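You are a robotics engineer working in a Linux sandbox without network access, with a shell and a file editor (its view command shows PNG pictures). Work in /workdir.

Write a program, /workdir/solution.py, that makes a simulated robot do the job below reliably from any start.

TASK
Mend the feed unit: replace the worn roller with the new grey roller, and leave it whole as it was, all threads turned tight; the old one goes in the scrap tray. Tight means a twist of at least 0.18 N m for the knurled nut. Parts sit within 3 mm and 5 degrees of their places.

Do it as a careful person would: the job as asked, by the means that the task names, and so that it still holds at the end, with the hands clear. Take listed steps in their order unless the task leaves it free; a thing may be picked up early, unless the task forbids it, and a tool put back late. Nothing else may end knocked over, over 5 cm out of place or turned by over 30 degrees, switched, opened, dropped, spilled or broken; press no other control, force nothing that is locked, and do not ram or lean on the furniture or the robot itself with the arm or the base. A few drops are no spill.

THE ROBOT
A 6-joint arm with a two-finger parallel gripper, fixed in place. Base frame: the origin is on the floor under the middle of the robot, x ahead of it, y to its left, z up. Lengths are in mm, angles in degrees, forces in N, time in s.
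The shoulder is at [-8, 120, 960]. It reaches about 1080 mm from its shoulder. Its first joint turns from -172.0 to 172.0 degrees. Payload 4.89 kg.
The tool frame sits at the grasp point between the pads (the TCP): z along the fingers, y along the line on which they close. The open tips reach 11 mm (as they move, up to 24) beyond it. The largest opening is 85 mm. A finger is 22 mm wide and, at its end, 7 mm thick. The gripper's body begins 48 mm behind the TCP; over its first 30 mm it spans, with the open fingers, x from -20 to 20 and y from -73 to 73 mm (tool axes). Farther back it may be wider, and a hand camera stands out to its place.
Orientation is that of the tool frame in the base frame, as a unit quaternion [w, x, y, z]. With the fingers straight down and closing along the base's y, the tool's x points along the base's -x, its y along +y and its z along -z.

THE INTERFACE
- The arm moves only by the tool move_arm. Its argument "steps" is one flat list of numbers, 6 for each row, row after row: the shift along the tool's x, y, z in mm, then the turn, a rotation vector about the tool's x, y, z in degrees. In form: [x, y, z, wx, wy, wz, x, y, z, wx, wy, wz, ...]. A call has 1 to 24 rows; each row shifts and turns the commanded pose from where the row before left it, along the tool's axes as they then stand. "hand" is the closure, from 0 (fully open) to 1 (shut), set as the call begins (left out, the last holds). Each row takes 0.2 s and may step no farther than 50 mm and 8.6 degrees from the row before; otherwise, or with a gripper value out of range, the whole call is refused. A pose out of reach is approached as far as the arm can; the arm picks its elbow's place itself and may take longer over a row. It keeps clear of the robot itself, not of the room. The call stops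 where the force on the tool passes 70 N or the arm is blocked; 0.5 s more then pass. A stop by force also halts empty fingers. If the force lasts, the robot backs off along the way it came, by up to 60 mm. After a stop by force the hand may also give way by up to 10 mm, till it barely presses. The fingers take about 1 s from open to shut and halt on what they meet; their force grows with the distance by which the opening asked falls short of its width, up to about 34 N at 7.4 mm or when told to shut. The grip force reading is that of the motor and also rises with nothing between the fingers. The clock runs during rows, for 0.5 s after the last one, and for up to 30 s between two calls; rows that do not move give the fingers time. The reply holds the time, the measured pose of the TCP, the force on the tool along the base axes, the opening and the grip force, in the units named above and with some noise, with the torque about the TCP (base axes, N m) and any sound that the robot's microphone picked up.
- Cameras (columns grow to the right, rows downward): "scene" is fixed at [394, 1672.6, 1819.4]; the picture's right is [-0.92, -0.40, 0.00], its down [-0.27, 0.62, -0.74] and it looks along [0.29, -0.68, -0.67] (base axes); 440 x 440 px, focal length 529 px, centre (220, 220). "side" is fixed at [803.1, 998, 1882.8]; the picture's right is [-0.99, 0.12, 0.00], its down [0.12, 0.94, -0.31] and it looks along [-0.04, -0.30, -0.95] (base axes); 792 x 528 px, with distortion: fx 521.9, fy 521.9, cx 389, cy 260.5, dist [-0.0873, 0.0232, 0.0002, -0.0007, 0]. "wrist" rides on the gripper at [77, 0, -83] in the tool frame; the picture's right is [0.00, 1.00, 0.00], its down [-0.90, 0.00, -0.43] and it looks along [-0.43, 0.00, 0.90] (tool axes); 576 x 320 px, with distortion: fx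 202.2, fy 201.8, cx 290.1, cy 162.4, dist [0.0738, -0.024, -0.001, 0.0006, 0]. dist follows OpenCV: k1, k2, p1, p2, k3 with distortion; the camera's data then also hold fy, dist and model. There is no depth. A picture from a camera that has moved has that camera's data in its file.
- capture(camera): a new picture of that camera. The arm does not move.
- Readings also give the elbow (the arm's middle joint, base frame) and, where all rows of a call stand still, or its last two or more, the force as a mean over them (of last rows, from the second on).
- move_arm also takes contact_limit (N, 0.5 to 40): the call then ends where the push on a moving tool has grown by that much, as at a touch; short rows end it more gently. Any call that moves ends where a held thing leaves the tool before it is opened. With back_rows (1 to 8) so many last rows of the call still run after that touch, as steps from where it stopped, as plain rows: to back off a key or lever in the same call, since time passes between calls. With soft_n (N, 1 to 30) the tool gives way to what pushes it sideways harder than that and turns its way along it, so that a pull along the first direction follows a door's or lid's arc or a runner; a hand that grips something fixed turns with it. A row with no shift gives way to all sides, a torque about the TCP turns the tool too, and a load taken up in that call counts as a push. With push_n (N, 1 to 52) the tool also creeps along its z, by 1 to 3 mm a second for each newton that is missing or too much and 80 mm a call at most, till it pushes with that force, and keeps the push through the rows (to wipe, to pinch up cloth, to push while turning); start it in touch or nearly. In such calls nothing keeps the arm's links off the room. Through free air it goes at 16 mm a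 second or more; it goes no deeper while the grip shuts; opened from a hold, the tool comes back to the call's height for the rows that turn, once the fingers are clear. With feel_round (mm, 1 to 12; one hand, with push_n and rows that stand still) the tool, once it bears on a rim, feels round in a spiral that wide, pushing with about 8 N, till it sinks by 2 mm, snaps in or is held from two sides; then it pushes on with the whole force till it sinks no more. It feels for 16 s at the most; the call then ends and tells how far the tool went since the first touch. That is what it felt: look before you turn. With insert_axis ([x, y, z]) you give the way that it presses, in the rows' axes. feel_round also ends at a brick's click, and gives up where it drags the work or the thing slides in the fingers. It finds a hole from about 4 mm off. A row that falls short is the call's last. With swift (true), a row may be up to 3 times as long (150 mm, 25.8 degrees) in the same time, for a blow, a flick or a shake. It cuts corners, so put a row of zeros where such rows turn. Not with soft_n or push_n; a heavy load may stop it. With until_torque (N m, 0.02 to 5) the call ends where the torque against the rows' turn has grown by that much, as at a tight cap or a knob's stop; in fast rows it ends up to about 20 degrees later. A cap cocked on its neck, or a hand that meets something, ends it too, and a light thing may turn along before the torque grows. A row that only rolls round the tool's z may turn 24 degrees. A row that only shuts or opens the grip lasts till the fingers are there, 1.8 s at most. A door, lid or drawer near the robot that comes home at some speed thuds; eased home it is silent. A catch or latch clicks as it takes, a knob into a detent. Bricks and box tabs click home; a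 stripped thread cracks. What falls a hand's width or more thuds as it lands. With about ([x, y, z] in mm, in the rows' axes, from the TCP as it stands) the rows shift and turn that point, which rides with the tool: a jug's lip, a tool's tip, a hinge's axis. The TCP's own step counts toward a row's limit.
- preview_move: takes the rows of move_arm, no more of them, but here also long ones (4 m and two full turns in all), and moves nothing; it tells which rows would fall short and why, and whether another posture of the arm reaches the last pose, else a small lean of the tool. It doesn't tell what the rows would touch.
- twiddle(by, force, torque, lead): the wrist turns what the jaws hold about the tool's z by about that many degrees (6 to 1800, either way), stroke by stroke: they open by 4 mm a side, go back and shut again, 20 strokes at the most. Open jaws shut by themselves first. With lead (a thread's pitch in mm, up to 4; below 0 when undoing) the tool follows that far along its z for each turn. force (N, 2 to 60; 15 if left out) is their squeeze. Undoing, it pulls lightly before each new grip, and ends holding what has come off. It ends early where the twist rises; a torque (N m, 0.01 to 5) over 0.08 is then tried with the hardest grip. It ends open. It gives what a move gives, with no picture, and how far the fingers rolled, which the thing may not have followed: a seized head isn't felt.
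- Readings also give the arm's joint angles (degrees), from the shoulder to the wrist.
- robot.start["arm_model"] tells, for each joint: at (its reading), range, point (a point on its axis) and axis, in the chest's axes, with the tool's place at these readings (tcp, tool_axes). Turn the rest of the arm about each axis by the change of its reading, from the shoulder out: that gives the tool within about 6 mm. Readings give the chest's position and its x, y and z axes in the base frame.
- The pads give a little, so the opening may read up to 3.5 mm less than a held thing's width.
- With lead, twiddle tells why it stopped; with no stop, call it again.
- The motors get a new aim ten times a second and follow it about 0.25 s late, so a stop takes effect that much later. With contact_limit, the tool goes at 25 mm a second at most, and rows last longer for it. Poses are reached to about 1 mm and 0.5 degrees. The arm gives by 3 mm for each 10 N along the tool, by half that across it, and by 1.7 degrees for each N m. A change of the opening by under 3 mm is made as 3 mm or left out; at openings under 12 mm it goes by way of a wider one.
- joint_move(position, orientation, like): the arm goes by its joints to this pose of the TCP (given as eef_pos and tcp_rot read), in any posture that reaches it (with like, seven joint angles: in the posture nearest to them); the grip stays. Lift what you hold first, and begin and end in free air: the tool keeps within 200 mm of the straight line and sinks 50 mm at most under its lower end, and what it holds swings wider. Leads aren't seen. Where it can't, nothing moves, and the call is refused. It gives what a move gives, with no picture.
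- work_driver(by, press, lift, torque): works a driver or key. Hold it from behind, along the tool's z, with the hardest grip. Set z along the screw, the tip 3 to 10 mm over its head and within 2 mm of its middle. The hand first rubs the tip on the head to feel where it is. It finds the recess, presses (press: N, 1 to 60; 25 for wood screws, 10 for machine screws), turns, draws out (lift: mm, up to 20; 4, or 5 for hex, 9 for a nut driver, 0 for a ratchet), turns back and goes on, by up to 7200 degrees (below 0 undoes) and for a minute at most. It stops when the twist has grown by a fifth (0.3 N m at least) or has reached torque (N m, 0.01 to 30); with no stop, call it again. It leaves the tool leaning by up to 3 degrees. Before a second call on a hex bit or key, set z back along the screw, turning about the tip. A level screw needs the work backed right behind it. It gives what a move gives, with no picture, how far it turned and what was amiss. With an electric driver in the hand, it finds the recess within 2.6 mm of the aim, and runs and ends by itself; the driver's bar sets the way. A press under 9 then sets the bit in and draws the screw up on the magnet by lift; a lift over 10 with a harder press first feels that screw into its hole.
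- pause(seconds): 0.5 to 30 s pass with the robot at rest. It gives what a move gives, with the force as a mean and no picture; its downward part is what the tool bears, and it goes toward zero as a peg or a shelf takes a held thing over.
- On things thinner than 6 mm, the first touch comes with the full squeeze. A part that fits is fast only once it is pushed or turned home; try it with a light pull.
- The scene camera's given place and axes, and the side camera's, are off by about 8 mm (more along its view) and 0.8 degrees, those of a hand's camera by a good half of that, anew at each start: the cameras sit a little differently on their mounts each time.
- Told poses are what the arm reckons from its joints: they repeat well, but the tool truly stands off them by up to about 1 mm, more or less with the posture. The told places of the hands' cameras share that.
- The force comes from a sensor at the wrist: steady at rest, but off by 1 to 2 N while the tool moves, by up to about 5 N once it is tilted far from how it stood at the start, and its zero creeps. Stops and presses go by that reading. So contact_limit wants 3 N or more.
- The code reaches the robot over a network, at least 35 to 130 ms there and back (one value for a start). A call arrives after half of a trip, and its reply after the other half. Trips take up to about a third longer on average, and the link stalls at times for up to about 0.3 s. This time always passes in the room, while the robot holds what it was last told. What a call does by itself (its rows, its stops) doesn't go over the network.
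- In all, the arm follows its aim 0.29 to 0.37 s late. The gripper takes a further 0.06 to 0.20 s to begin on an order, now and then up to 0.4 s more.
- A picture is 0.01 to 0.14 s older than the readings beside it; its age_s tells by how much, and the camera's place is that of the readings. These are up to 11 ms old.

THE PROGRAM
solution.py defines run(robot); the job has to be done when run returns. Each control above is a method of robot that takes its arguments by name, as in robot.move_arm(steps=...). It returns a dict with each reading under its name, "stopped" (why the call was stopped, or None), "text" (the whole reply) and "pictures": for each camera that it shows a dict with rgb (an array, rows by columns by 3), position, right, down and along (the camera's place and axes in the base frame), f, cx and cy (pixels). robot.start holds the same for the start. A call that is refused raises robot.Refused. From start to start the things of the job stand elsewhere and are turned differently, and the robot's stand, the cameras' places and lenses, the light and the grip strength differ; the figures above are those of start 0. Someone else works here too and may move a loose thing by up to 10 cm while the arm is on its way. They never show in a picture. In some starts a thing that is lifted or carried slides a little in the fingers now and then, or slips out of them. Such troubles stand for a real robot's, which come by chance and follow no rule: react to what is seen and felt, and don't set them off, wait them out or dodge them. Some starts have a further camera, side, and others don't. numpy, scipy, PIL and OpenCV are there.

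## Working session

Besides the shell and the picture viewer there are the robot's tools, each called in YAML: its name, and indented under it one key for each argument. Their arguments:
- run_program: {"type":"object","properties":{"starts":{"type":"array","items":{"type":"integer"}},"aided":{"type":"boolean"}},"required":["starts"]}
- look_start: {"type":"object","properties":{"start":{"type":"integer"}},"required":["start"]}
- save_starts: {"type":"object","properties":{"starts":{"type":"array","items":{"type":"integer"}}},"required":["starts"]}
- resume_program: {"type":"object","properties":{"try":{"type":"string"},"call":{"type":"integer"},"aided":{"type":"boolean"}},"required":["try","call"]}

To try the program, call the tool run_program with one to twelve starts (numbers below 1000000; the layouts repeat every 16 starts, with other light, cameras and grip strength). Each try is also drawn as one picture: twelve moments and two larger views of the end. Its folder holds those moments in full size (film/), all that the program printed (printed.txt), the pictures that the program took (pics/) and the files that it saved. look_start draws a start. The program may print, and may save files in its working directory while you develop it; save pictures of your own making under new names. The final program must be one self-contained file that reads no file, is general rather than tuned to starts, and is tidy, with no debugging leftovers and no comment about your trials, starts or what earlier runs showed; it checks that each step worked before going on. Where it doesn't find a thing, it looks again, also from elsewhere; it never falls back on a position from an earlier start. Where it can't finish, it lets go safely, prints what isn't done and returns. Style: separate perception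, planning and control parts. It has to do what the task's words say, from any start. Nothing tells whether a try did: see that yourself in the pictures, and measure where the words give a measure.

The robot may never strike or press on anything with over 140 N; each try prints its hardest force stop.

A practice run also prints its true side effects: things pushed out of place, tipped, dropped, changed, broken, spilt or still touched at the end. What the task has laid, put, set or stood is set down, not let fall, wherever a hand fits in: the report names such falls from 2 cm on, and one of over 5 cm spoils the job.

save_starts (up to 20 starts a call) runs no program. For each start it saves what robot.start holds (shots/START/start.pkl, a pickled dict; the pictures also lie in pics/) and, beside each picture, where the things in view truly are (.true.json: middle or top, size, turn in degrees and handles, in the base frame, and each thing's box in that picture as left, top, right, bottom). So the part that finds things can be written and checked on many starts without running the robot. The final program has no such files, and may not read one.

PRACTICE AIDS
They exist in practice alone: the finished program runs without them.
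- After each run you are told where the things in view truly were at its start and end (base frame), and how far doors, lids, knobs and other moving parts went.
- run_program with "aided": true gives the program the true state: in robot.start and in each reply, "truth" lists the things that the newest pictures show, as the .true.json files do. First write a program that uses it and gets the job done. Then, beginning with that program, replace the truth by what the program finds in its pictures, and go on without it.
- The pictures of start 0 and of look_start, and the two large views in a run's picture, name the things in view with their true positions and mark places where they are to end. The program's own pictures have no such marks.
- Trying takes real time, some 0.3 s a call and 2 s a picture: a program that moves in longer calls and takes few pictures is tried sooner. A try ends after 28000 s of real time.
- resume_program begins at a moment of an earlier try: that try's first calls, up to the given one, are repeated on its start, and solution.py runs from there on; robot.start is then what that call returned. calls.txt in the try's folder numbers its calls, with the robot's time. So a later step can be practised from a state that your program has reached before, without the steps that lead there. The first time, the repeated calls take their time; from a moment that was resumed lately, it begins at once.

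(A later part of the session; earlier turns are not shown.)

```bash
cd /workdir && wc -l src/*.py && cat build.sh && cat src/g_job.py
```

```text
  184 src/a_model.py
  236 src/b_view.py
  189 src/c_search.py
   80 src/d_room.py
  187 src/d_scene.py
  344 src/e_plan.py
  128 src/f_control.py
  556 src/g_job.py
 1904 total
#!/bin/sh
cd /workdir; if [ "$1" = final ]; then cat src/[a-z]_*.py > solution.py; else cat src/[a-z]_*.py dev/tail.py > solution.py; fi; python -m py_compile solution.py && wc -l solution.py


# ======================================================================================
# The job
# ======================================================================================

TIGHT_TWIST = 0.30     # what the wrist reads when a nut is well over the twist that is asked
NUT_OPENING = NUT.width + 10


class Worker:
    """Looks for things, and takes, carries and sets down parts."""

    def __init__(self, robot):
        self.robot = robot
        self.shape = ArmShape(robot.start)
        self.arm = Arm(robot, self.shape)
        self.scene = Scene()
        self.load = self.held = None      # the part in the fingers, and its pose in the tool frame

    def terrain(self, without=None):
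        return Terrain(self.shape, self.scene.unit[:3, 3], self.scene.room, self.scene.bodies(without))

    def travel(self, goal):
        points = hand_points(self.arm.opening)
        if self.load:
            points = np.vstack([points, held_points(self.load.kind, self.held)])
            self.arm.move(plan_route(self.terrain(), self.arm.aim, goal, points, 2, 16), 18)
        else:
            self.arm.move(plan_route(self.terrain(), self.arm.aim, goal, points, 3, 20), 32, 16)

    def look(self):
        view = self.arm.look()
        if self.load:
            view.hide(transform(view.tool @ self.held, self.load.kind.solid.hull))
        return view

    def look_around(self, target, height, count=3):
        views = []
        tools = plan_outlooks(self.terrain(), target, height, count)
        if tools and self.shape.turn_between(self.arm.aim, tools[0]) > self.shape.turn_between(self.arm.aim, tools[-1]):
            tools.reverse()
        for tool in tools:
            self.travel(tool)
            if not self.load and self.arm.opening < 75:
                self.arm.open_to(85)
            views.append(self.look())
        return views

    # ---- Getting to know the bench

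    def stereo_views(self, tool):
        views = []
        for shift in ((0, 0, 0), (0, 55, 0), (55, 0, 0), (0, -55, 0)):
            self.arm.move([self.shape.drawn_in(tool @ frame(shift), 10.0)], 45, 16)
            views.append(self.arm.look())
        return views

    def find_unit(self, height):
        """Looks down from high up, first where the scene camera points. Returns the views that show the unit."""
        camera, shape = self.robot.start["pictures"]["scene"], self.shape
        eye, along = np.array(camera["position"]), np.array(camera["along"])
        azimuth = shape.azimuth(eye + along * (shape.origin[2] - 110 - eye[2]) / along[2])
        self.arm.move([shape.drawn_in(shifted(self.arm.aim, UP * (height - self.arm.aim[2, 3])))], 45)
        for swing in (0, -35, 35, -70, 70, 0):
            way = np.linspace(shape.azimuth(self.arm.aim[:3, 3]), azimuth + swing, 5)[1:]
            tools = [tool_down(shape.polar(angle, 620, height), angle) for angle in way]
            self.arm.move(tools, 45, 16)
            views = self.stereo_views(tools[-1])
            points = stereo_points(views[0], views[1:], height - 600, height - 50)
            if len(points) < 200:
                continue
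            centre = shape.polar(azimuth + swing, 720, bench_height(points))
            region = Region(centre, 400, BenchMap(views, centre), 70)
            support, self.scene.unit = search_unit(views, self.scene.fitted(), region, centre[2], SINKING)
            if support > GOOD_SUPPORT:
                return views
        raise GiveUp("the feed unit was not found")

    def calibrate(self, views, reaches):
        """Fits the unit and the camera's mount together."""
        solids = unit_solids(self.scene.fitted())
        self.scene.unit = fit_edges(views, solids, self.scene.unit, SINKING, reaches, calibrate=True)
        for view in views:
            view.hide_fingers()
        if edge_support(views, solids, self.scene.unit)[0] < GOOD_SUPPORT:
            raise Mishap("the views of the unit don't agree")

    def touch_unit(self):
        """Feels the height of a nut's top, which the pictures can't tell from the camera's height on the hand."""
        scene, arm = self.scene, self.arm
        nut = min(scene.nuts, key=lambda nut: self.shape.radius(scene.seat(nut)[:3, 3]))
        top = scene.seat(nut)[:3, 3] + UP * (NUT.height / 2 + finger_reach(0))
        touch = tool_down(top, np.mean(plan_strokes(self.terrain(nut), top)))
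        self.travel(shifted(touch, UP * 25))
        arm.grip(0)
        arm.width_held = None
        if not arm.feel_to(shifted(touch, -UP * 9), 2.5, 4.0):
            raise Mishap("the nut's top was not felt")
        rise = arm.pose[2, 3] - touch[2, 3]
        arm.move([shifted(touch, UP * 25)], 15)
        if rise > 12:
            raise Mishap("something lies on the unit")
        arm.mount[:3] += rise * arm.look().told[2, :3]
        scene.lift_all(rise)

    def survey(self):
        """Maps the bench, finds the unit, the tray and the grey roller, and calibrates the hand camera."""
        scene, shape = self.scene, self.shape
        height = shape.origin[2] + 220
        self.arm.open_to(85)
        groups = [self.find_unit(height)]
        azimuth = shape.azimuth(scene.unit[:3, 3])
        for turn, aside in ((90, 20), (-90, -90)):
            place = np.append((scene.unit[:3, 3] + aside * heading(azimuth + 90))[:2], height - 25)
            groups.append(self.stereo_views(shape.drawn_in(tool_down(place, azimuth + turn), 60.0)))
        views = sum(groups, [])
        self.calibrate(views, (8, 6, 4, 2.5, 1.5))
        scene.set_room(np.vstack([stereo_points(group[0], group[1:], scene.bench - 25, height - 60)
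                                  for group in groups]))
        views += self.look_around(scene.unit[:3, 3], 165, 4)
        self.calibrate(views[:12:2] + views[12:], (4, 2.5, 1.5, 1.5))
        self.touch_unit()
        for view in views:
            view.hide_fingers()
        scene.map = BenchMap(views[:12], scene.unit[:3, 3])
        for part in (scene.tray, scene.grey):
            found = scene.candidates(views, part, scene.unit[:3, 3], 450)
            part.pose, part.lost = (found[0][1], False) if found else (None, True)
        scene.clear_room()

    def search(self, part):
        """Looks for a part that isn't where it was, from more and more places."""
        scene = self.scene
        last = np.append((scene.unit if part.pose is None else part.pose)[:2, 3], scene.bench)
        azimuth, views = self.shape.azimuth(last), []
        for turn, distance in ((0, 0), (-90, 170), (90, 170), (0, 120), (180, 120), (-90, 340)):
            views += self.look_around(last + distance * heading(azimuth + turn), 220)
            part.undone = THREAD_LENGTH if part.kind is NUT else 0.0
            if scene.may_be_seated(part) and scene.is_seated(views, part, GOOD_SUPPORT):
                part.fitted, part.lost, part.tight, part.pose = True, False, False, None
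                return
            found = scene.candidates(views, part, last, 250 + distance)
            if found:
                part.pose, part.lost = found[0][1], False
                scene.clear_room()
                return
        raise GiveUp(f"the {part.kind.name} was not found")

    def search_unit_again(self):
        scene, views = self.scene, []
        for height in (190, 290):
            views += self.look_around(scene.unit[:3, 3], height)
            if scene.track_unit(views):
                return
            support, pose = search_unit(views, scene.fitted(), Region(scene.unit[:3, 3], 200, scene.map, 70),
                                        scene.bench)
            if support > GOOD_SUPPORT:
                scene.unit = upright(pose[:3, 3], yaw_of(scene.unit) + wrap(yaw_of(pose) - yaw_of(scene.unit), 180))
                return
        raise GiveUp("the feed unit was lost from sight")

    def sight_unit(self, view):
        """Follows the unit in a view from near by. Returns whether it has stayed about where it was."""
        before = self.scene.unit
        if not self.scene.track_unit([view]):
            self.search_unit_again()
            return False
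        return gap(before, self.scene.unit) + abs(wrap(yaw_of(before) - yaw_of(self.scene.unit))) < 8

    def sight(self, part):
        """Follows a loose part in a view from near by. Returns how far it has moved."""
        before = part.pose
        if self.scene.track([self.look()], part):
            return gap(before, part.pose)
        part.lost = True
        raise Mishap(f"the {part.kind.name} is not where it was")

    # ---- Taking and setting down

    def descend(self, tool, quick=0.0):
        """Goes straight to the pose with the empty hand, feeling its way but for the first `quick` mm."""
        if quick > 3:
            way = unit_vector(tool[:3, 3] - self.arm.aim[:3, 3])
            self.arm.follow([frame(self.arm.aim[:3, 3] + quick * way, tool[:3, :3])], 15)
        if self.arm.feel_to(tool, 5.0):
            raise Mishap("the fingers met something on the way down")
        self.arm.settle(tool)

    def close_on(self, part):
        """Grips a part that sits on the unit, and moves to where that pushes the unit to neither side."""
        arm = self.arm
        if not arm.grip(part.kind.width):
            part.fitted, part.lost, part.pose = False, True, self.scene.seat(part)
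            raise Mishap(f"the fingers missed the {part.kind.name}")
        push = arm.push @ arm.aim[:3, 1]
        if abs(push) > 3.0:
            arm.follow([arm.aim @ frame((0, 0.15 * push, 0))], 5.0)

    def take_up(self, part, pose):
        self.load, self.held = part, measure_held(self.arm.look(), part.kind, in_fingers(self.arm.pose, pose))
        part.fitted, part.pose = False, None

    def pick(self, part):
        """Takes a loose part and lifts it a little."""
        arm, kind = self.arm, part.kind
        for _ in range(4):
            tool = plan_grip(self.terrain(part), kind, part.pose, arm.aim, kind.height + 25)
            if tool is None:
                raise GiveUp(f"the {kind.name} is out of reach")
            self.travel(backed_off(tool, kind.height + 25))
            arm.open_to(kind.width + FINGER_ROOM)
            planned = part.pose
            if self.sight(part) < 8:
                break
        tool = follow_part(kind, tool, planned, part.pose)
        arm.move([backed_off(tool, kind.height + 10)], 15)
        self.descend(tool)
        if self.sight(part) > 4:
            raise Mishap(f"the {kind.name} has moved")
        if not arm.grip(kind.width):
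            part.lost = True
            raise Mishap(f"the fingers missed the {kind.name}")
        self.take_up(part, part.pose)
        arm.move([shifted(tool, UP * 25)], 8)

    def check_load(self, view):
        """Follows the held part in the fingers."""
        support, held = track_held(view, self.load.kind, self.held)
        if support < HELD_SUPPORT:
            raise Mishap(f"the {self.load.kind.name} has shifted in the fingers")
        self.held = held

    def let_go(self):
        """Opens the fingers and draws them off the part."""
        part, arm = self.load, self.arm
        self.load = None
        arm.open_to(part.kind.width + FINGER_ROOM)
        arm.move([self.shape.drawn_in(backed_off(arm.aim, part.kind.height + 22), 1.0)], 12)

    def set_down(self, tool):
        """Lowers the held part till it stands, which it should with the tool at this pose, and lets it go."""
        part, arm = self.load, self.arm
        self.travel(shifted(tool, UP * 22))
        if not arm.feel_to(shifted(tool, -UP * 6), 3.0, 4.0):
            raise Mishap(f"nothing bears the {part.kind.name}")
        there = arm.pose @ self.held
        floor = lowest_point(part.kind, tool @ self.held)
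        part.pose = upright((*there[:2, 3], max(floor, self.scene.bench) + part.kind.height / 2), yaw_of(there))
        self.let_go()
        self.sight(part)

    def park(self):
        scene = self.scene
        neighbours = np.vstack([filled(body) for body in scene.bodies()])
        tool = plan_parking(self.terrain(), scene.map, self.load.kind, self.held, self.arm.aim, scene.unit, neighbours)
        if tool is None:
            raise GiveUp(f"there is no room to set the {self.load.kind.name} down")
        self.set_down(tool)

    def fetch(self, part):
        """Gets a loose part into the fingers, upright under an upright tool."""
        self.pick(part)
        if tilt_of(self.held) > 3:
            self.park()
            self.fetch(part)


class Job(Worker):
    """The steps of the repair, each checked before the next."""

    def __init__(self, robot):
        super().__init__(robot)
        self.drawn = np.zeros(3)      # how far the unit has been drawn toward the robot
        self.nut_grip = None          # where the tool takes the nut that is being turned
        self.strokes = None           # the lowest and highest yaw of the strokes on that nut

    def hover_over(self, plan):
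        """Goes over the tool pose that `plan` gives with its lift, till the unit is seen to stay. Returns the pose."""
        for _ in range(4):
            tool, lift = plan()
            if tool is None:
                raise GiveUp("a part of the unit is out of reach")
            self.travel(shifted(tool, UP * lift))
            unit = self.scene.unit
            if self.load:
                self.check_load(self.arm.look())
            if self.sight_unit(self.look()):
                return self.scene.unit @ inverse(unit) @ tool, lift
        raise Mishap("the unit keeps moving")

    def reach_for(self, part, lift):
        """Brings the open fingers round a part on the shaft."""
        def plan():
            seat = self.scene.seat(part)
            return plan_grip(self.terrain(part), part.kind, seat, self.arm.aim, lift,
                             lambda tool: 10 * side_on(seat, tool)), lift

        tool, _ = self.hover_over(plan)
        self.arm.open_to(part.kind.width + FINGER_ROOM)
        self.descend(tool)
        return tool

    def slide_unit(self, shift):
        """Slides the unit on the bench, holding it low down by its roller."""
        scene, arm = self.scene, self.arm
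        roller = scene.worn if scene.worn.fitted else scene.grey
        lift = STUD_TOP + 14 - (roller.kind.seat - roller.kind.height / 2)
        tools = [grip_at(roller.kind, scene.seat(roller), yaw_of(scene.unit) + turn) for turn in (0, 180)]
        terrain, points = self.terrain(roller), hand_points(roller.kind.width + FINGER_ROOM)
        tool = cheapest([(terrain.cost(tool, points) + terrain.cost(shifted(tool, shift), points), tool)
                         for tool in tools if self.shape.reaches(tool)])
        tool, _ = self.hover_over(lambda: (tool, lift))
        before = scene.unit
        arm.open_to(roller.kind.width + FINGER_ROOM)
        self.descend(tool)
        self.close_on(roller)
        give = 4.0 * unit_vector(shift)
        arm.feel_to(shifted(arm.aim, shift + give), 3.0, 30.0)
        arm.follow([shifted(arm.aim, -give)], 3.0)
        scene.unit = shifted(scene.unit, (arm.pose - tool)[:3, 3] * [1, 1, 0])
        arm.open_to(roller.kind.width + FINGER_ROOM)
        arm.move([shifted(arm.aim, UP * lift)], 12)
        self.sight_unit(self.look())
        return scene.unit[:3, 3] - before[:3, 3]

    def draw_unit_near(self):
        shift = plan_draw(self.shape, self.scene.unit)
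        if shift is None:
            raise GiveUp("the feed unit is out of reach")
        if shift.any():
            self.drawn += self.slide_unit(shift)

    def reach_for_nut(self, nut):
        """Brings the open fingers round a nut on its stud, centred on it by feel."""
        def plan():
            place = grip_at(NUT, self.scene.place(nut), 0)[:3, 3]
            self.strokes = plan_strokes(self.terrain(nut), place)
            return tool_down(place, self.strokes[0] + 90), 26 - nut.undone

        tool, _ = self.hover_over(plan)
        self.arm.open_to(NUT_OPENING)
        self.descend(tool)
        self.close_on(nut)
        self.nut_grip = self.arm.aim[:3, 3].copy()
        self.arm.open_to(NUT_OPENING)

    def stroke(self, nut, start, end, **options):
        """Takes a new grip on the nut at one yaw and turns it to the other. Returns why it was stopped, or None."""
        arm = self.arm
        arm.move([tool_down(self.nut_grip, start)], 10, 22)
        self.close_on(nut)
        self.nut_grip[:2] = arm.aim[:2, 3]
        stopped = arm.roll(start - end, (start - end) / 360 * THREAD_PITCH, **options)
        nut.undone += (arm.yaw - start) / 360 * THREAD_PITCH
        if not stopped:
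            self.nut_grip += 0.07 * arm.push
        return stopped

    def comes_off(self):
        """Pulls lightly at the gripped nut; it goes back down if its thread still holds."""
        start = self.arm.aim
        if self.arm.feel_to(shifted(start, UP * 6), 1.0, 4.0):
            self.arm.follow([start], 5.0)
            return False
        return True

    def unscrew(self, nut):
        arm = self.arm
        self.reach_for_nut(nut)
        while nut.undone < 2 * THREAD_LENGTH:
            if self.stroke(nut, *self.strokes):
                raise Mishap("the nut could not be turned")
            self.nut_grip[2] = arm.aim[2, 3]
            if nut.undone > THREAD_LENGTH + 0.2 and self.comes_off():
                nut.undone = THREAD_LENGTH
                self.take_up(nut, shifted(self.scene.place(nut), UP * 6))
                arm.move([shifted(arm.aim, UP * 12)], 6)
                return
            arm.open_to(NUT_OPENING)
        raise GiveUp("a nut doesn't come off")

    def lift_off(self, part):
        """Draws a part up off the shaft."""
        lift = STUD_TOP + 12 - (part.kind.seat - part.kind.height / 2)
        self.reach_for(part, lift)
        self.close_on(part)
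        self.take_up(part, self.scene.seat(part))
        start = self.arm.aim
        if self.arm.feel_to(shifted(start, UP * lift), 4.0, 9.0):
            self.arm.feel_to(start, 4.0)
            part.fitted = True
            self.let_go()
            raise Mishap(f"the {part.kind.name} sticks")

    def take_off(self, part):
        self.draw_unit_near()
        if part.kind is NUT:
            self.unscrew(part)
        else:
            self.lift_off(part)
        if part is not self.scene.worn:
            self.park()

    def scrap(self, part):
        """Stands the part in the middle of the tray."""
        scene = self.scene
        if self.load is not part:
            self.fetch(part)
        for _ in range(4):
            place = upright(scene.tray.pose[:3, 3] + UP * (TRAY_FLOOR - TRAY.height / 2 + part.kind.height / 2),
                            yaw_of(scene.tray.pose))
            tool = plan_scrapping(self.terrain(), part.kind, self.held, place, self.arm.aim)
            if tool is None:
                raise GiveUp("the scrap tray is out of reach")
            self.travel(self.shape.drawn_in(shifted(tool, UP * 45)))
            self.check_load(self.arm.look())
            if self.sight(scene.tray) < 8:
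                return self.set_down(tool)
        raise Mishap("the tray keeps moving")

    def put_on(self, part):
        """Lowers the held part over its stud or the shaft, till it bears where it should."""
        scene, arm, kind = self.scene, self.arm, part.kind
        part.undone = THREAD_LENGTH if kind is NUT else 0.0
        peg = (SHAFT_TOP if kind.round and kind is not NUT else STUD_TOP) - (kind.seat - kind.height / 2) - part.undone

        def plan():
            seat = shifted(scene.seat(part), UP * part.undone)
            if kind is not NUT:
                return plan_fitting(self.terrain(), kind, self.held, seat, arm.aim, peg + 20), peg + 20
            self.strokes = plan_strokes(self.terrain(), grip_at(NUT, scene.seat(part), 0)[:3, 3])
            return carrying(tool_down(seat[:3, 3], self.strokes[1]), self.held, seat), peg + 18

        tool, _ = self.hover_over(plan)
        tool = carrying(tool, self.held, shifted(scene.seat(part), UP * part.undone))
        arm.move([shifted(tool, UP * (peg + 5))], 8)
        arm.settle(tool)
        arm.feel_to(shifted(tool, -UP * 5), 2.0 if kind is NUT else 4.0)
        if kind is NUT or arm.pose[2, 3] > tool[2, 3] + 3:
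            arm.feel_round(3.5)
            arm.follow([shifted(arm.aim, UP * 2)], 5.0)
            arm.feel_to(shifted(arm.aim, UP * (tool[2, 3] - 5 - arm.aim[2, 3])), 3.0)
        if not -4 < arm.pose[2, 3] - tool[2, 3] < (1.6 if kind is NUT else 3.0):
            arm.feel_to(shifted(tool, UP * (peg + 18)), 5.0, 12.0)
            raise Mishap(f"the {kind.name} didn't go on")
        part.fitted, part.tight = True, False

    def start_thread(self, nut):
        """Gives the held nut its first turn on the stud, pressing lightly."""
        arm, (low, high) = self.arm, self.strokes
        axis, start = (arm.pose @ self.held)[:3, 3] * [1, 1, 0], arm.aim
        arm.follow([upright(axis + UP * (angle / 360 * THREAD_PITCH - 0.7), angle) @ shifted(start, -axis)
                    for angle in np.linspace(0, low - high, 7)], 5.0, 12.0, swift=True)
        nut.undone -= (high - low) / 360 * THREAD_PITCH
        self.nut_grip = axis + (arm.aim - arm.pose)[:3, 3] * [1, 1, 0] + 0.15 * arm.push
        self.load = None
        arm.open_to(NUT_OPENING)

    def fit(self, part):
        self.draw_unit_near()
        self.fetch(part)
        self.put_on(part)
        if part.kind is NUT:
            self.start_thread(part)
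            self.screw_down(part)
        else:
            self.let_go()
        if not self.scene.is_seated([self.look()], part):
            part.fitted, part.lost, part.pose = False, True, self.scene.seat(part)
            raise Mishap(f"the {part.kind.name} is not seen on its seat")

    def wrench(self, low):
        """Turns the gripped nut in small steps, no farther than to this yaw. Returns whether it came tight."""
        twists = [0.0, 0.0]
        while sorted(twists)[-2] < TIGHT_TWIST and self.arm.yaw > low:
            self.arm.roll(3.0)
            twists.append(self.arm.twist)
        return sorted(twists)[-2] >= TIGHT_TWIST

    def screw_down(self, nut):
        """Turns a nut that is on its stud, between the open fingers, till it is tight."""
        arm, (low, high) = self.arm, self.strokes
        self.nut_grip[2] = grip_at(NUT, self.scene.seat(nut), 0)[2, 3] + 0.5
        snug = False
        while not nut.tight:
            if nut.undone < -3:
                raise Mishap("the nut doesn't come tight")
            snug = self.stroke(nut, high, high if snug else low, turn=22.5 if nut.undone > 1.0 else 9.0,
                               until_torque=0.15) or snug
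            nut.tight = snug and self.wrench(low)
            arm.open_to(NUT_OPENING)
        nut.undone = 0.0
        arm.move([shifted(arm.aim, UP * 26)], 12)

    def tighten(self, nut):
        self.reach_for_nut(nut)
        self.screw_down(nut)

    def next_step(self):
        """The step that the state of things calls for, with its part; None when all is done."""
        scene = self.scene
        for part in (*scene.parts, scene.tray):
            if part.lost:
                return self.search, part
        if scene.worn.fitted:
            return self.take_off, next(part for part in (*scene.nuts, scene.plate, scene.bush, scene.worn) if part.fitted)
        if not scene.is_scrapped(scene.worn):
            return self.scrap, scene.worn
        for part in (scene.grey, scene.bush, scene.plate, *scene.nuts):
            if not part.fitted:
                return self.fit, part
            if part.kind is NUT and not part.tight:
                return self.tighten, part
        return None

    def recover(self):
        """Gets the hand clear and empty after a mishap."""
        arm = self.arm
        if self.load and arm.width_held is None:
            self.load.pose, self.load.lost = arm.pose @ self.held, True
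            self.load = None
        if self.load:
            self.park()
        else:
            arm.open_to(min(85, arm.opening + 8))
            arm.feel_to(self.shape.drawn_in(backed_off(arm.aim, 45), 1.0), 5.0, 15.0)

    def work(self):
        self.survey()
        mishaps, troubled = 0, False
        while troubled or self.next_step():
            try:
                if troubled:
                    self.recover()
                    troubled = False
                else:
                    step, part = self.next_step()
                    step(part)
            except Mishap as mishap:
                print("Trying again:", mishap)
                mishaps, troubled = mishaps + 1, True
                if mishaps > 12:
                    raise GiveUp(f"too much went wrong, last: {mishap}")
        if self.drawn.any():
            self.slide_unit(-self.drawn)
        self.look_around(self.scene.unit[:3, 3], 200, 2)


def run(robot):
    job = Job(robot)
    try:
        job.work()
        print("Done: the grey roller is in, both nuts are tight and the worn roller is in the tray.")
    except (GiveUp, Mishap) as reason:
        print("Not finished:", reason)
```

```bash
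cd /workdir && cat src/f_control.py src/d_scene.py
```

```text
# ======================================================================================
# Control
# ======================================================================================

class Mishap(Exception):
    """A step went wrong in a way that another attempt may put right."""


class GiveUp(Exception):
    """The job can't be finished."""


class Arm:
    """Moves the tool to poses in the base frame and keeps track of the commanded one."""

    def __init__(self, robot, shape):
        self.robot, self.shape, self.reply = robot, shape, robot.start
        self.aim = self.pose
        self.mount = np.zeros(6)
        self.width_held = None
        self.unloaded = np.zeros(6)

    @property
    def pose(self):
        w, x, y, z = self.reply["tcp_rot"]
        return frame(self.reply["eef_pos"], Rotation.from_quat([x, y, z, w]).as_matrix())

    @property
    def opening(self):
        return self.reply["opening"]

    @property
    def yaw(self):
        return self.shape.split(self.pose)[0]

    @property
    def push(self):
        """The level force on the tool, beyond what it was before the fingers shut."""
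        return (self.reply["force"] - self.unloaded[:3]) * [1, 1, 0]

    @property
    def twist(self):
        """The torque that resists turning clockwise as seen from above."""
        return self.reply["moment"][2] - self.unloaded[5]

    def call(self, rows, **options):
        """Runs up to 24 rows. Returns why they were stopped, or None."""
        start = self.aim
        for row in rows:
            self.aim = self.aim @ frame(row[:3], rotation(row[3:]))
        self.reply = self.robot.move_arm(steps=[float(value) for row in rows for value in row], **options)
        stopped = self.reply["stopped"]
        if stopped and "row's line" in stopped:
            way = unit_vector(self.aim[:3, 3] - start[:3, 3])
            self.aim = shifted(start, way * (way @ (self.pose[:3, 3] - start[:3, 3])))
        elif stopped or np.linalg.norm(self.pose[:3, 3] - self.aim[:3, 3]) > 8:
            self.aim = self.pose
        if self.width_held and (self.opening < self.width_held - 7 or "left the tool" in (stopped or "")):
            self.width_held = None
            raise Mishap("it slipped out of the fingers")
        return stopped

    def follow(self, poses, step, turn=8.0, rest=0, **options):
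        """Goes through the poses, by at most `step` and `turn` a row. Returns why it was stopped, or None."""
        poses = [self.aim] + list(poses)
        run = np.cumsum([0] + [max(np.linalg.norm(b[:3, 3] - a[:3, 3]) / step, self.shape.turn_between(a, b) / turn,
                                   1e-6) for a, b in zip(poses, poses[1:])])
        rows, reached = [], self.aim
        for at in np.linspace(0, run[-1], int(np.ceil(run[-1])) + 1)[1:]:
            piece = min(np.searchsorted(run, at), len(run) - 1) - 1
            share = (at - run[piece]) / (run[piece + 1] - run[piece])
            change = inverse(reached) @ self.shape.blend(poses[piece], poses[piece + 1], [share])[0]
            rows.append(np.round(np.append(change[:3, 3], rotation_vector(change[:3, :3])), 1))
            reached = reached @ frame(rows[-1][:3], rotation(rows[-1][3:]))
        rows += [np.zeros(6)] * rest
        for first in range(0, len(rows), 24):
            stopped = self.call(rows[first:first + 24], **options)
            if stopped:
                return stopped
        return None

    def move(self, poses, step, turn=8.0, **options):
        """Goes through the poses in free air and comes to rest."""
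        stopped = self.follow(poses, step, turn, rest=1, swift=turn > 8.0, **options)
        if stopped or np.linalg.norm(self.pose[:3, 3] - poses[-1][:3, 3]) > 6:
            raise Mishap(f"the hand didn't get to its place ({stopped})")

    def settle(self, goal):
        """Takes out what the arm's measured pose still lacks, sideways and in angle."""
        for _ in range(2):
            askew = np.linalg.norm(rotation_vector(goal[:3, :3] @ self.pose[:3, :3].T)) > 0.45
            if gap(self.pose, goal) < 0.55 and not askew:
                break
            self.aim = frame(np.append(self.pose[:2, 3], self.aim[2, 3]), (self.pose if askew else self.aim)[:3, :3])
            self.follow([shifted(goal, UP * (self.aim[2, 3] - goal[2, 3]))], 5.0)

    def feel_to(self, goal, step, limit=5.0):
        """Goes straight to the pose unless it meets something. Returns whether it did meet something."""
        return self.follow([goal], step, contact_limit=limit) is not None

    def feel_round(self, radius):
        """Presses down and circles till a held part finds its peg."""
        self.call([np.zeros(6)] * 2, push_n=10, feel_round=radius)
        self.aim = self.pose

    def roll(self, angle, advance=0.0, turn=22.5, **options):
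        """Turns the tool clockwise, as seen from above, while it goes down by `advance`."""
        shares = np.linspace(0, 1, int(np.ceil(abs(angle) / turn)) + 1)
        rows = np.diff(np.round(np.outer(shares, [0, 0, advance, 0, 0, angle]), 1), axis=0)
        return self.call(rows, **options)

    def open_to(self, width):
        self.width_held = None
        self.call([np.zeros(6)], hand=float(np.clip(1 - width / 85, 0, 1)))

    def grip(self, width):
        """Shuts the fingers. Returns whether they hold something of about this width."""
        self.width_held = None
        self.unloaded = np.append(self.reply["force"], self.reply["moment"])
        self.call([np.zeros(6)], hand=1.0)
        if abs(self.opening - width + 0.7) < 3.0:
            self.width_held = self.opening
        return self.width_held is not None

    def look(self):
        return View(self.robot.capture(camera="wrist")["pictures"]["wrist"], self.pose, self.opening, self.mount)


@dataclass(eq=False)
class Part:
    """A part, the stud or shaft that it belongs on, and what is known of it."""
    kind: Kind
    stud: int = 0
    fitted: bool = True
    pose: np.ndarray = None      # where it was last seen, while it is loose
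    lost: bool = False
    undone: float = 0.0          # how far a nut stands above its seat
    tight: bool = False


SURE_SUPPORT = 0.58     # shares of a model's edges that the pictures confirm
GOOD_SUPPORT = 0.36
HELD_SUPPORT = 0.25


def as_screen(solid):
    """The solid as something that only hides others."""
    return Solid(solid.hull, weight=0.0)


def inside(points, body, margin):
    """Which points lie over or under a convex body, or within the margin of it."""
    return depth_inside(cv2.convexHull(body[:, :2].astype(np.float32))[:, 0].astype(float), points[:, :2]) > -margin


def in_fingers(tool, pose):
    """A part's pose in the tool frame, once the fingers have centred and squared it."""
    held = inverse(tool) @ pose
    z = unit_vector(held[:3, 2] * [1, 0, 1])
    y = np.array([0.0, np.copysign(1.0, held[1, 1]), 0.0])
    return frame(held[:3, 3] * [1, 0, 1], np.stack([np.cross(y, z), y, z], 1))


def level_axes(tool):
    """Axes with y along the fingers' closing line and z up."""
    return rotation(UP * (bearing(tool[:3, 1]) - 90))


def measure_held(view, kind, held):
    """A part's pose in the tool frame just after it is gripped, while its height is still known."""
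    play = (3, 0.5, 0, 0, 0, 0 if kind.round else 0.3)
    pose = fit_edges([view], [kind.solid], view.tool @ held, play, (4, 2.5, 1.5, 1.5), axes=level_axes(view.tool))
    return inverse(view.tool) @ pose if edge_support([view], [kind.solid], pose)[0] > GOOD_SUPPORT else held


def track_held(view, kind, held):
    """The (edge support, pose in the tool frame) of a held part that may have slid down or pivoted."""
    start = view.tool @ held
    fits = [(edge_support([view], [kind.solid], start)[0] + 0.07, start)]
    for slide in np.arange(0, min(kind.height, 24), 3.0):
        for play, handicap in (((0.1, 0.1, 5, 0, 0, 0), 0.0), ((0.5, 0.1, 5, 0, 10, 0), 0.08)):
            pose = fit_edges([view], [kind.solid], shifted(start, -UP * slide), play, (4, 2.5, 1.5),
                             axes=level_axes(view.tool))
            fits.append((edge_support([view], [kind.solid], pose)[0] - handicap, pose))
    support, pose = max(fits, key=lambda fit: fit[0])
    return support, inverse(view.tool) @ pose


class Scene:
    """What is known of the bench and of the things on it."""

    def __init__(self):
        self.worn, self.grey = Part(WORN_ROLLER), Part(GREY_ROLLER, fitted=False)
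        self.bush, self.plate, self.nuts = Part(BUSH), Part(PLATE), [Part(NUT, -1), Part(NUT, 1)]
        self.tray = Part(TRAY, fitted=False)
        self.parts = [self.worn, self.grey, self.bush, self.plate, *self.nuts]
        self.unit = self.map = None
        self.room = np.zeros((0, 3))

    @property
    def bench(self):
        return self.unit[2, 3]

    def fitted(self):
        return [(part.kind, part.stud) for part in self.parts if part.fitted]

    def seat(self, part):
        return self.unit @ seat_offset(part.kind, part.stud)

    def place(self, part):
        return shifted(self.seat(part), UP * part.undone) if part.fitted else part.pose

    def bodies(self, without=None):
        """The hulls of the things whose place is known."""
        bodies = [transform(self.unit, solid.hull) for solid in BARE_UNIT]
        bodies += [transform(self.place(part), part.kind.solid.hull) for part in self.parts
                   if part is not without and not part.lost and self.place(part) is not None]
        if self.tray is not without and self.tray.pose is not None:
            bodies += [transform(self.tray.pose, wall) for wall in TRAY_WALLS]
        return bodies

    def lift_all(self, rise):
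        self.unit = shifted(self.unit, UP * rise)
        self.room = self.room + UP * rise
        for part in (self.grey, self.tray):
            part.pose = None if part.pose is None else shifted(part.pose, UP * rise)

    def set_room(self, points):
        self.room = obstacle_tops(points, self.bench)
        self.clear_room()

    def clear_room(self):
        """Takes the points that belong to the known things out of the room."""
        for body in self.bodies():
            self.room = self.room[~inside(self.room, body, 12)]

    def screened(self, view, part, pose):
        """The view without what the other things hide of a part at this pose."""
        view = view.copy()
        eye, bottom = view.pose()[:3, 3], lowest_point(part.kind, pose)
        for body in self.bodies(without=part):
            nearer = np.linalg.norm(body[:, :2] - eye[:2], axis=1).min() < gap(view.pose(), pose)
            through = np.linalg.norm(body[:, :2].mean(0) - pose[:2, 3]) < 5
            if nearer and not through and body[:, 2].max() > bottom + 5 and part.kind is not TRAY:
                view.hide(body)
        return view

    def track_unit(self, views):
        """Follows the unit by its fixed parts. Returns whether it was seen."""
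        solids = BARE_UNIT + [as_screen(solid) for solid in unit_solids(self.fitted())[len(BARE_UNIT):]]
        fits = [fit_edges(views, solids, self.unit, FLAT, reaches) for reaches in ((2.5, 1.5, 1.5), (9, 6, 4, 2.5, 1.5))]
        (support, count), pose = max(((edge_support(views, solids, pose), pose) for pose in fits),
                                     key=lambda fit: fit[0])
        if support > GOOD_SUPPORT and count > 80:
            self.unit = pose
            return True
        return False

    def track(self, views, part):
        """Follows a loose part that has moved little. Returns whether it was seen."""
        kind, start = part.kind, part.pose
        views = [self.screened(view, part, start) for view in views]
        fits = [fit_edges(views, [kind.solid], start, play_of(kind, start), reaches)
                for reaches in ((2.5, 1.5, 1.5), (9, 6, 4, 2.5, 1.5))]
        (support, count), pose = max(((edge_support(views, [kind.solid], pose), pose) for pose in fits),
                                     key=lambda fit: fit[0])
        if count > 25 and (support > SURE_SUPPORT or support > GOOD_SUPPORT and looks_like(views, kind, pose)):
            part.pose = pose
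            return True
        return False

    def candidates(self, views, part, centre, radius):
        """The (edge support, pose) of all that may be this loose part, the best first."""
        if part is self.tray:
            found = search_part(views, TRAY, Region(centre, radius, self.map, 80), self.bench)
            return [(support, pose) for support, pose in found if support > GOOD_SUPPORT]
        floors = [(Region(centre, radius, self.map, 35), 0.0), (Region(self.unit[:3, 3], 75, self.map, 100), BASE_TOP)]
        if self.tray.pose is not None:
            floors.append((Region(self.tray.pose[:3, 3], 70, self.map, 100), TRAY_FLOOR))
        others = [self.place(other) for other in self.parts
                  if other is not part and not other.lost and self.place(other) is not None]
        found = [(support, pose) for region, floor in floors
                 for support, pose in search_part(views, part.kind, region, self.bench + floor, any_pose=True)
                 if support > GOOD_SUPPORT + 0.05 and self.floor_under(pose) == floor
                 and all(gap(pose, other) > 12 for other in others)]
        return sorted(found, key=lambda item: -item[0])

    def floor_under(self, pose):
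        """The height over the bench of what a loose part at this pose rests on."""
        if inside(pose[None, :3, 3], transform(self.unit, BARE_UNIT[0].hull), 0)[0]:
            return BASE_TOP
        if self.tray.pose is not None and inside(pose[None, :3, 3], transform(self.tray.pose, TRAY.solid.hull), 0)[0]:
            return TRAY_FLOOR
        return 0.0

    def may_be_seated(self, part):
        """Whether the part's seat is open and has all that belongs under it."""
        if part is self.tray:
            return False
        under = [other.kind.seat for other in self.parts if other.fitted and other.kind is not NUT]
        if part.kind is NUT:
            return self.plate.fitted
        return len(under) == [GREY_ROLLER.seat, BUSH.seat, PLATE.seat].index(part.kind.seat)

    def is_seated(self, views, part, least=HELD_SUPPORT):
        """Whether a part that nothing covers is seen at its place on the unit."""
        kind, seat = part.kind, shifted(self.seat(part), UP * part.undone)
        views = [self.screened(view, part, seat) for view in views]
        pose = fit_edges(views, [kind.solid], seat, play_of(kind, seat), (3, 2, 1.5))
        return edge_support(views, [kind.solid], pose)[0] > least and gap(pose, seat) < 2.5

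    def is_scrapped(self, part):
        return not part.fitted and part.pose is not None and self.floor_under(part.pose) == TRAY_FLOOR
```

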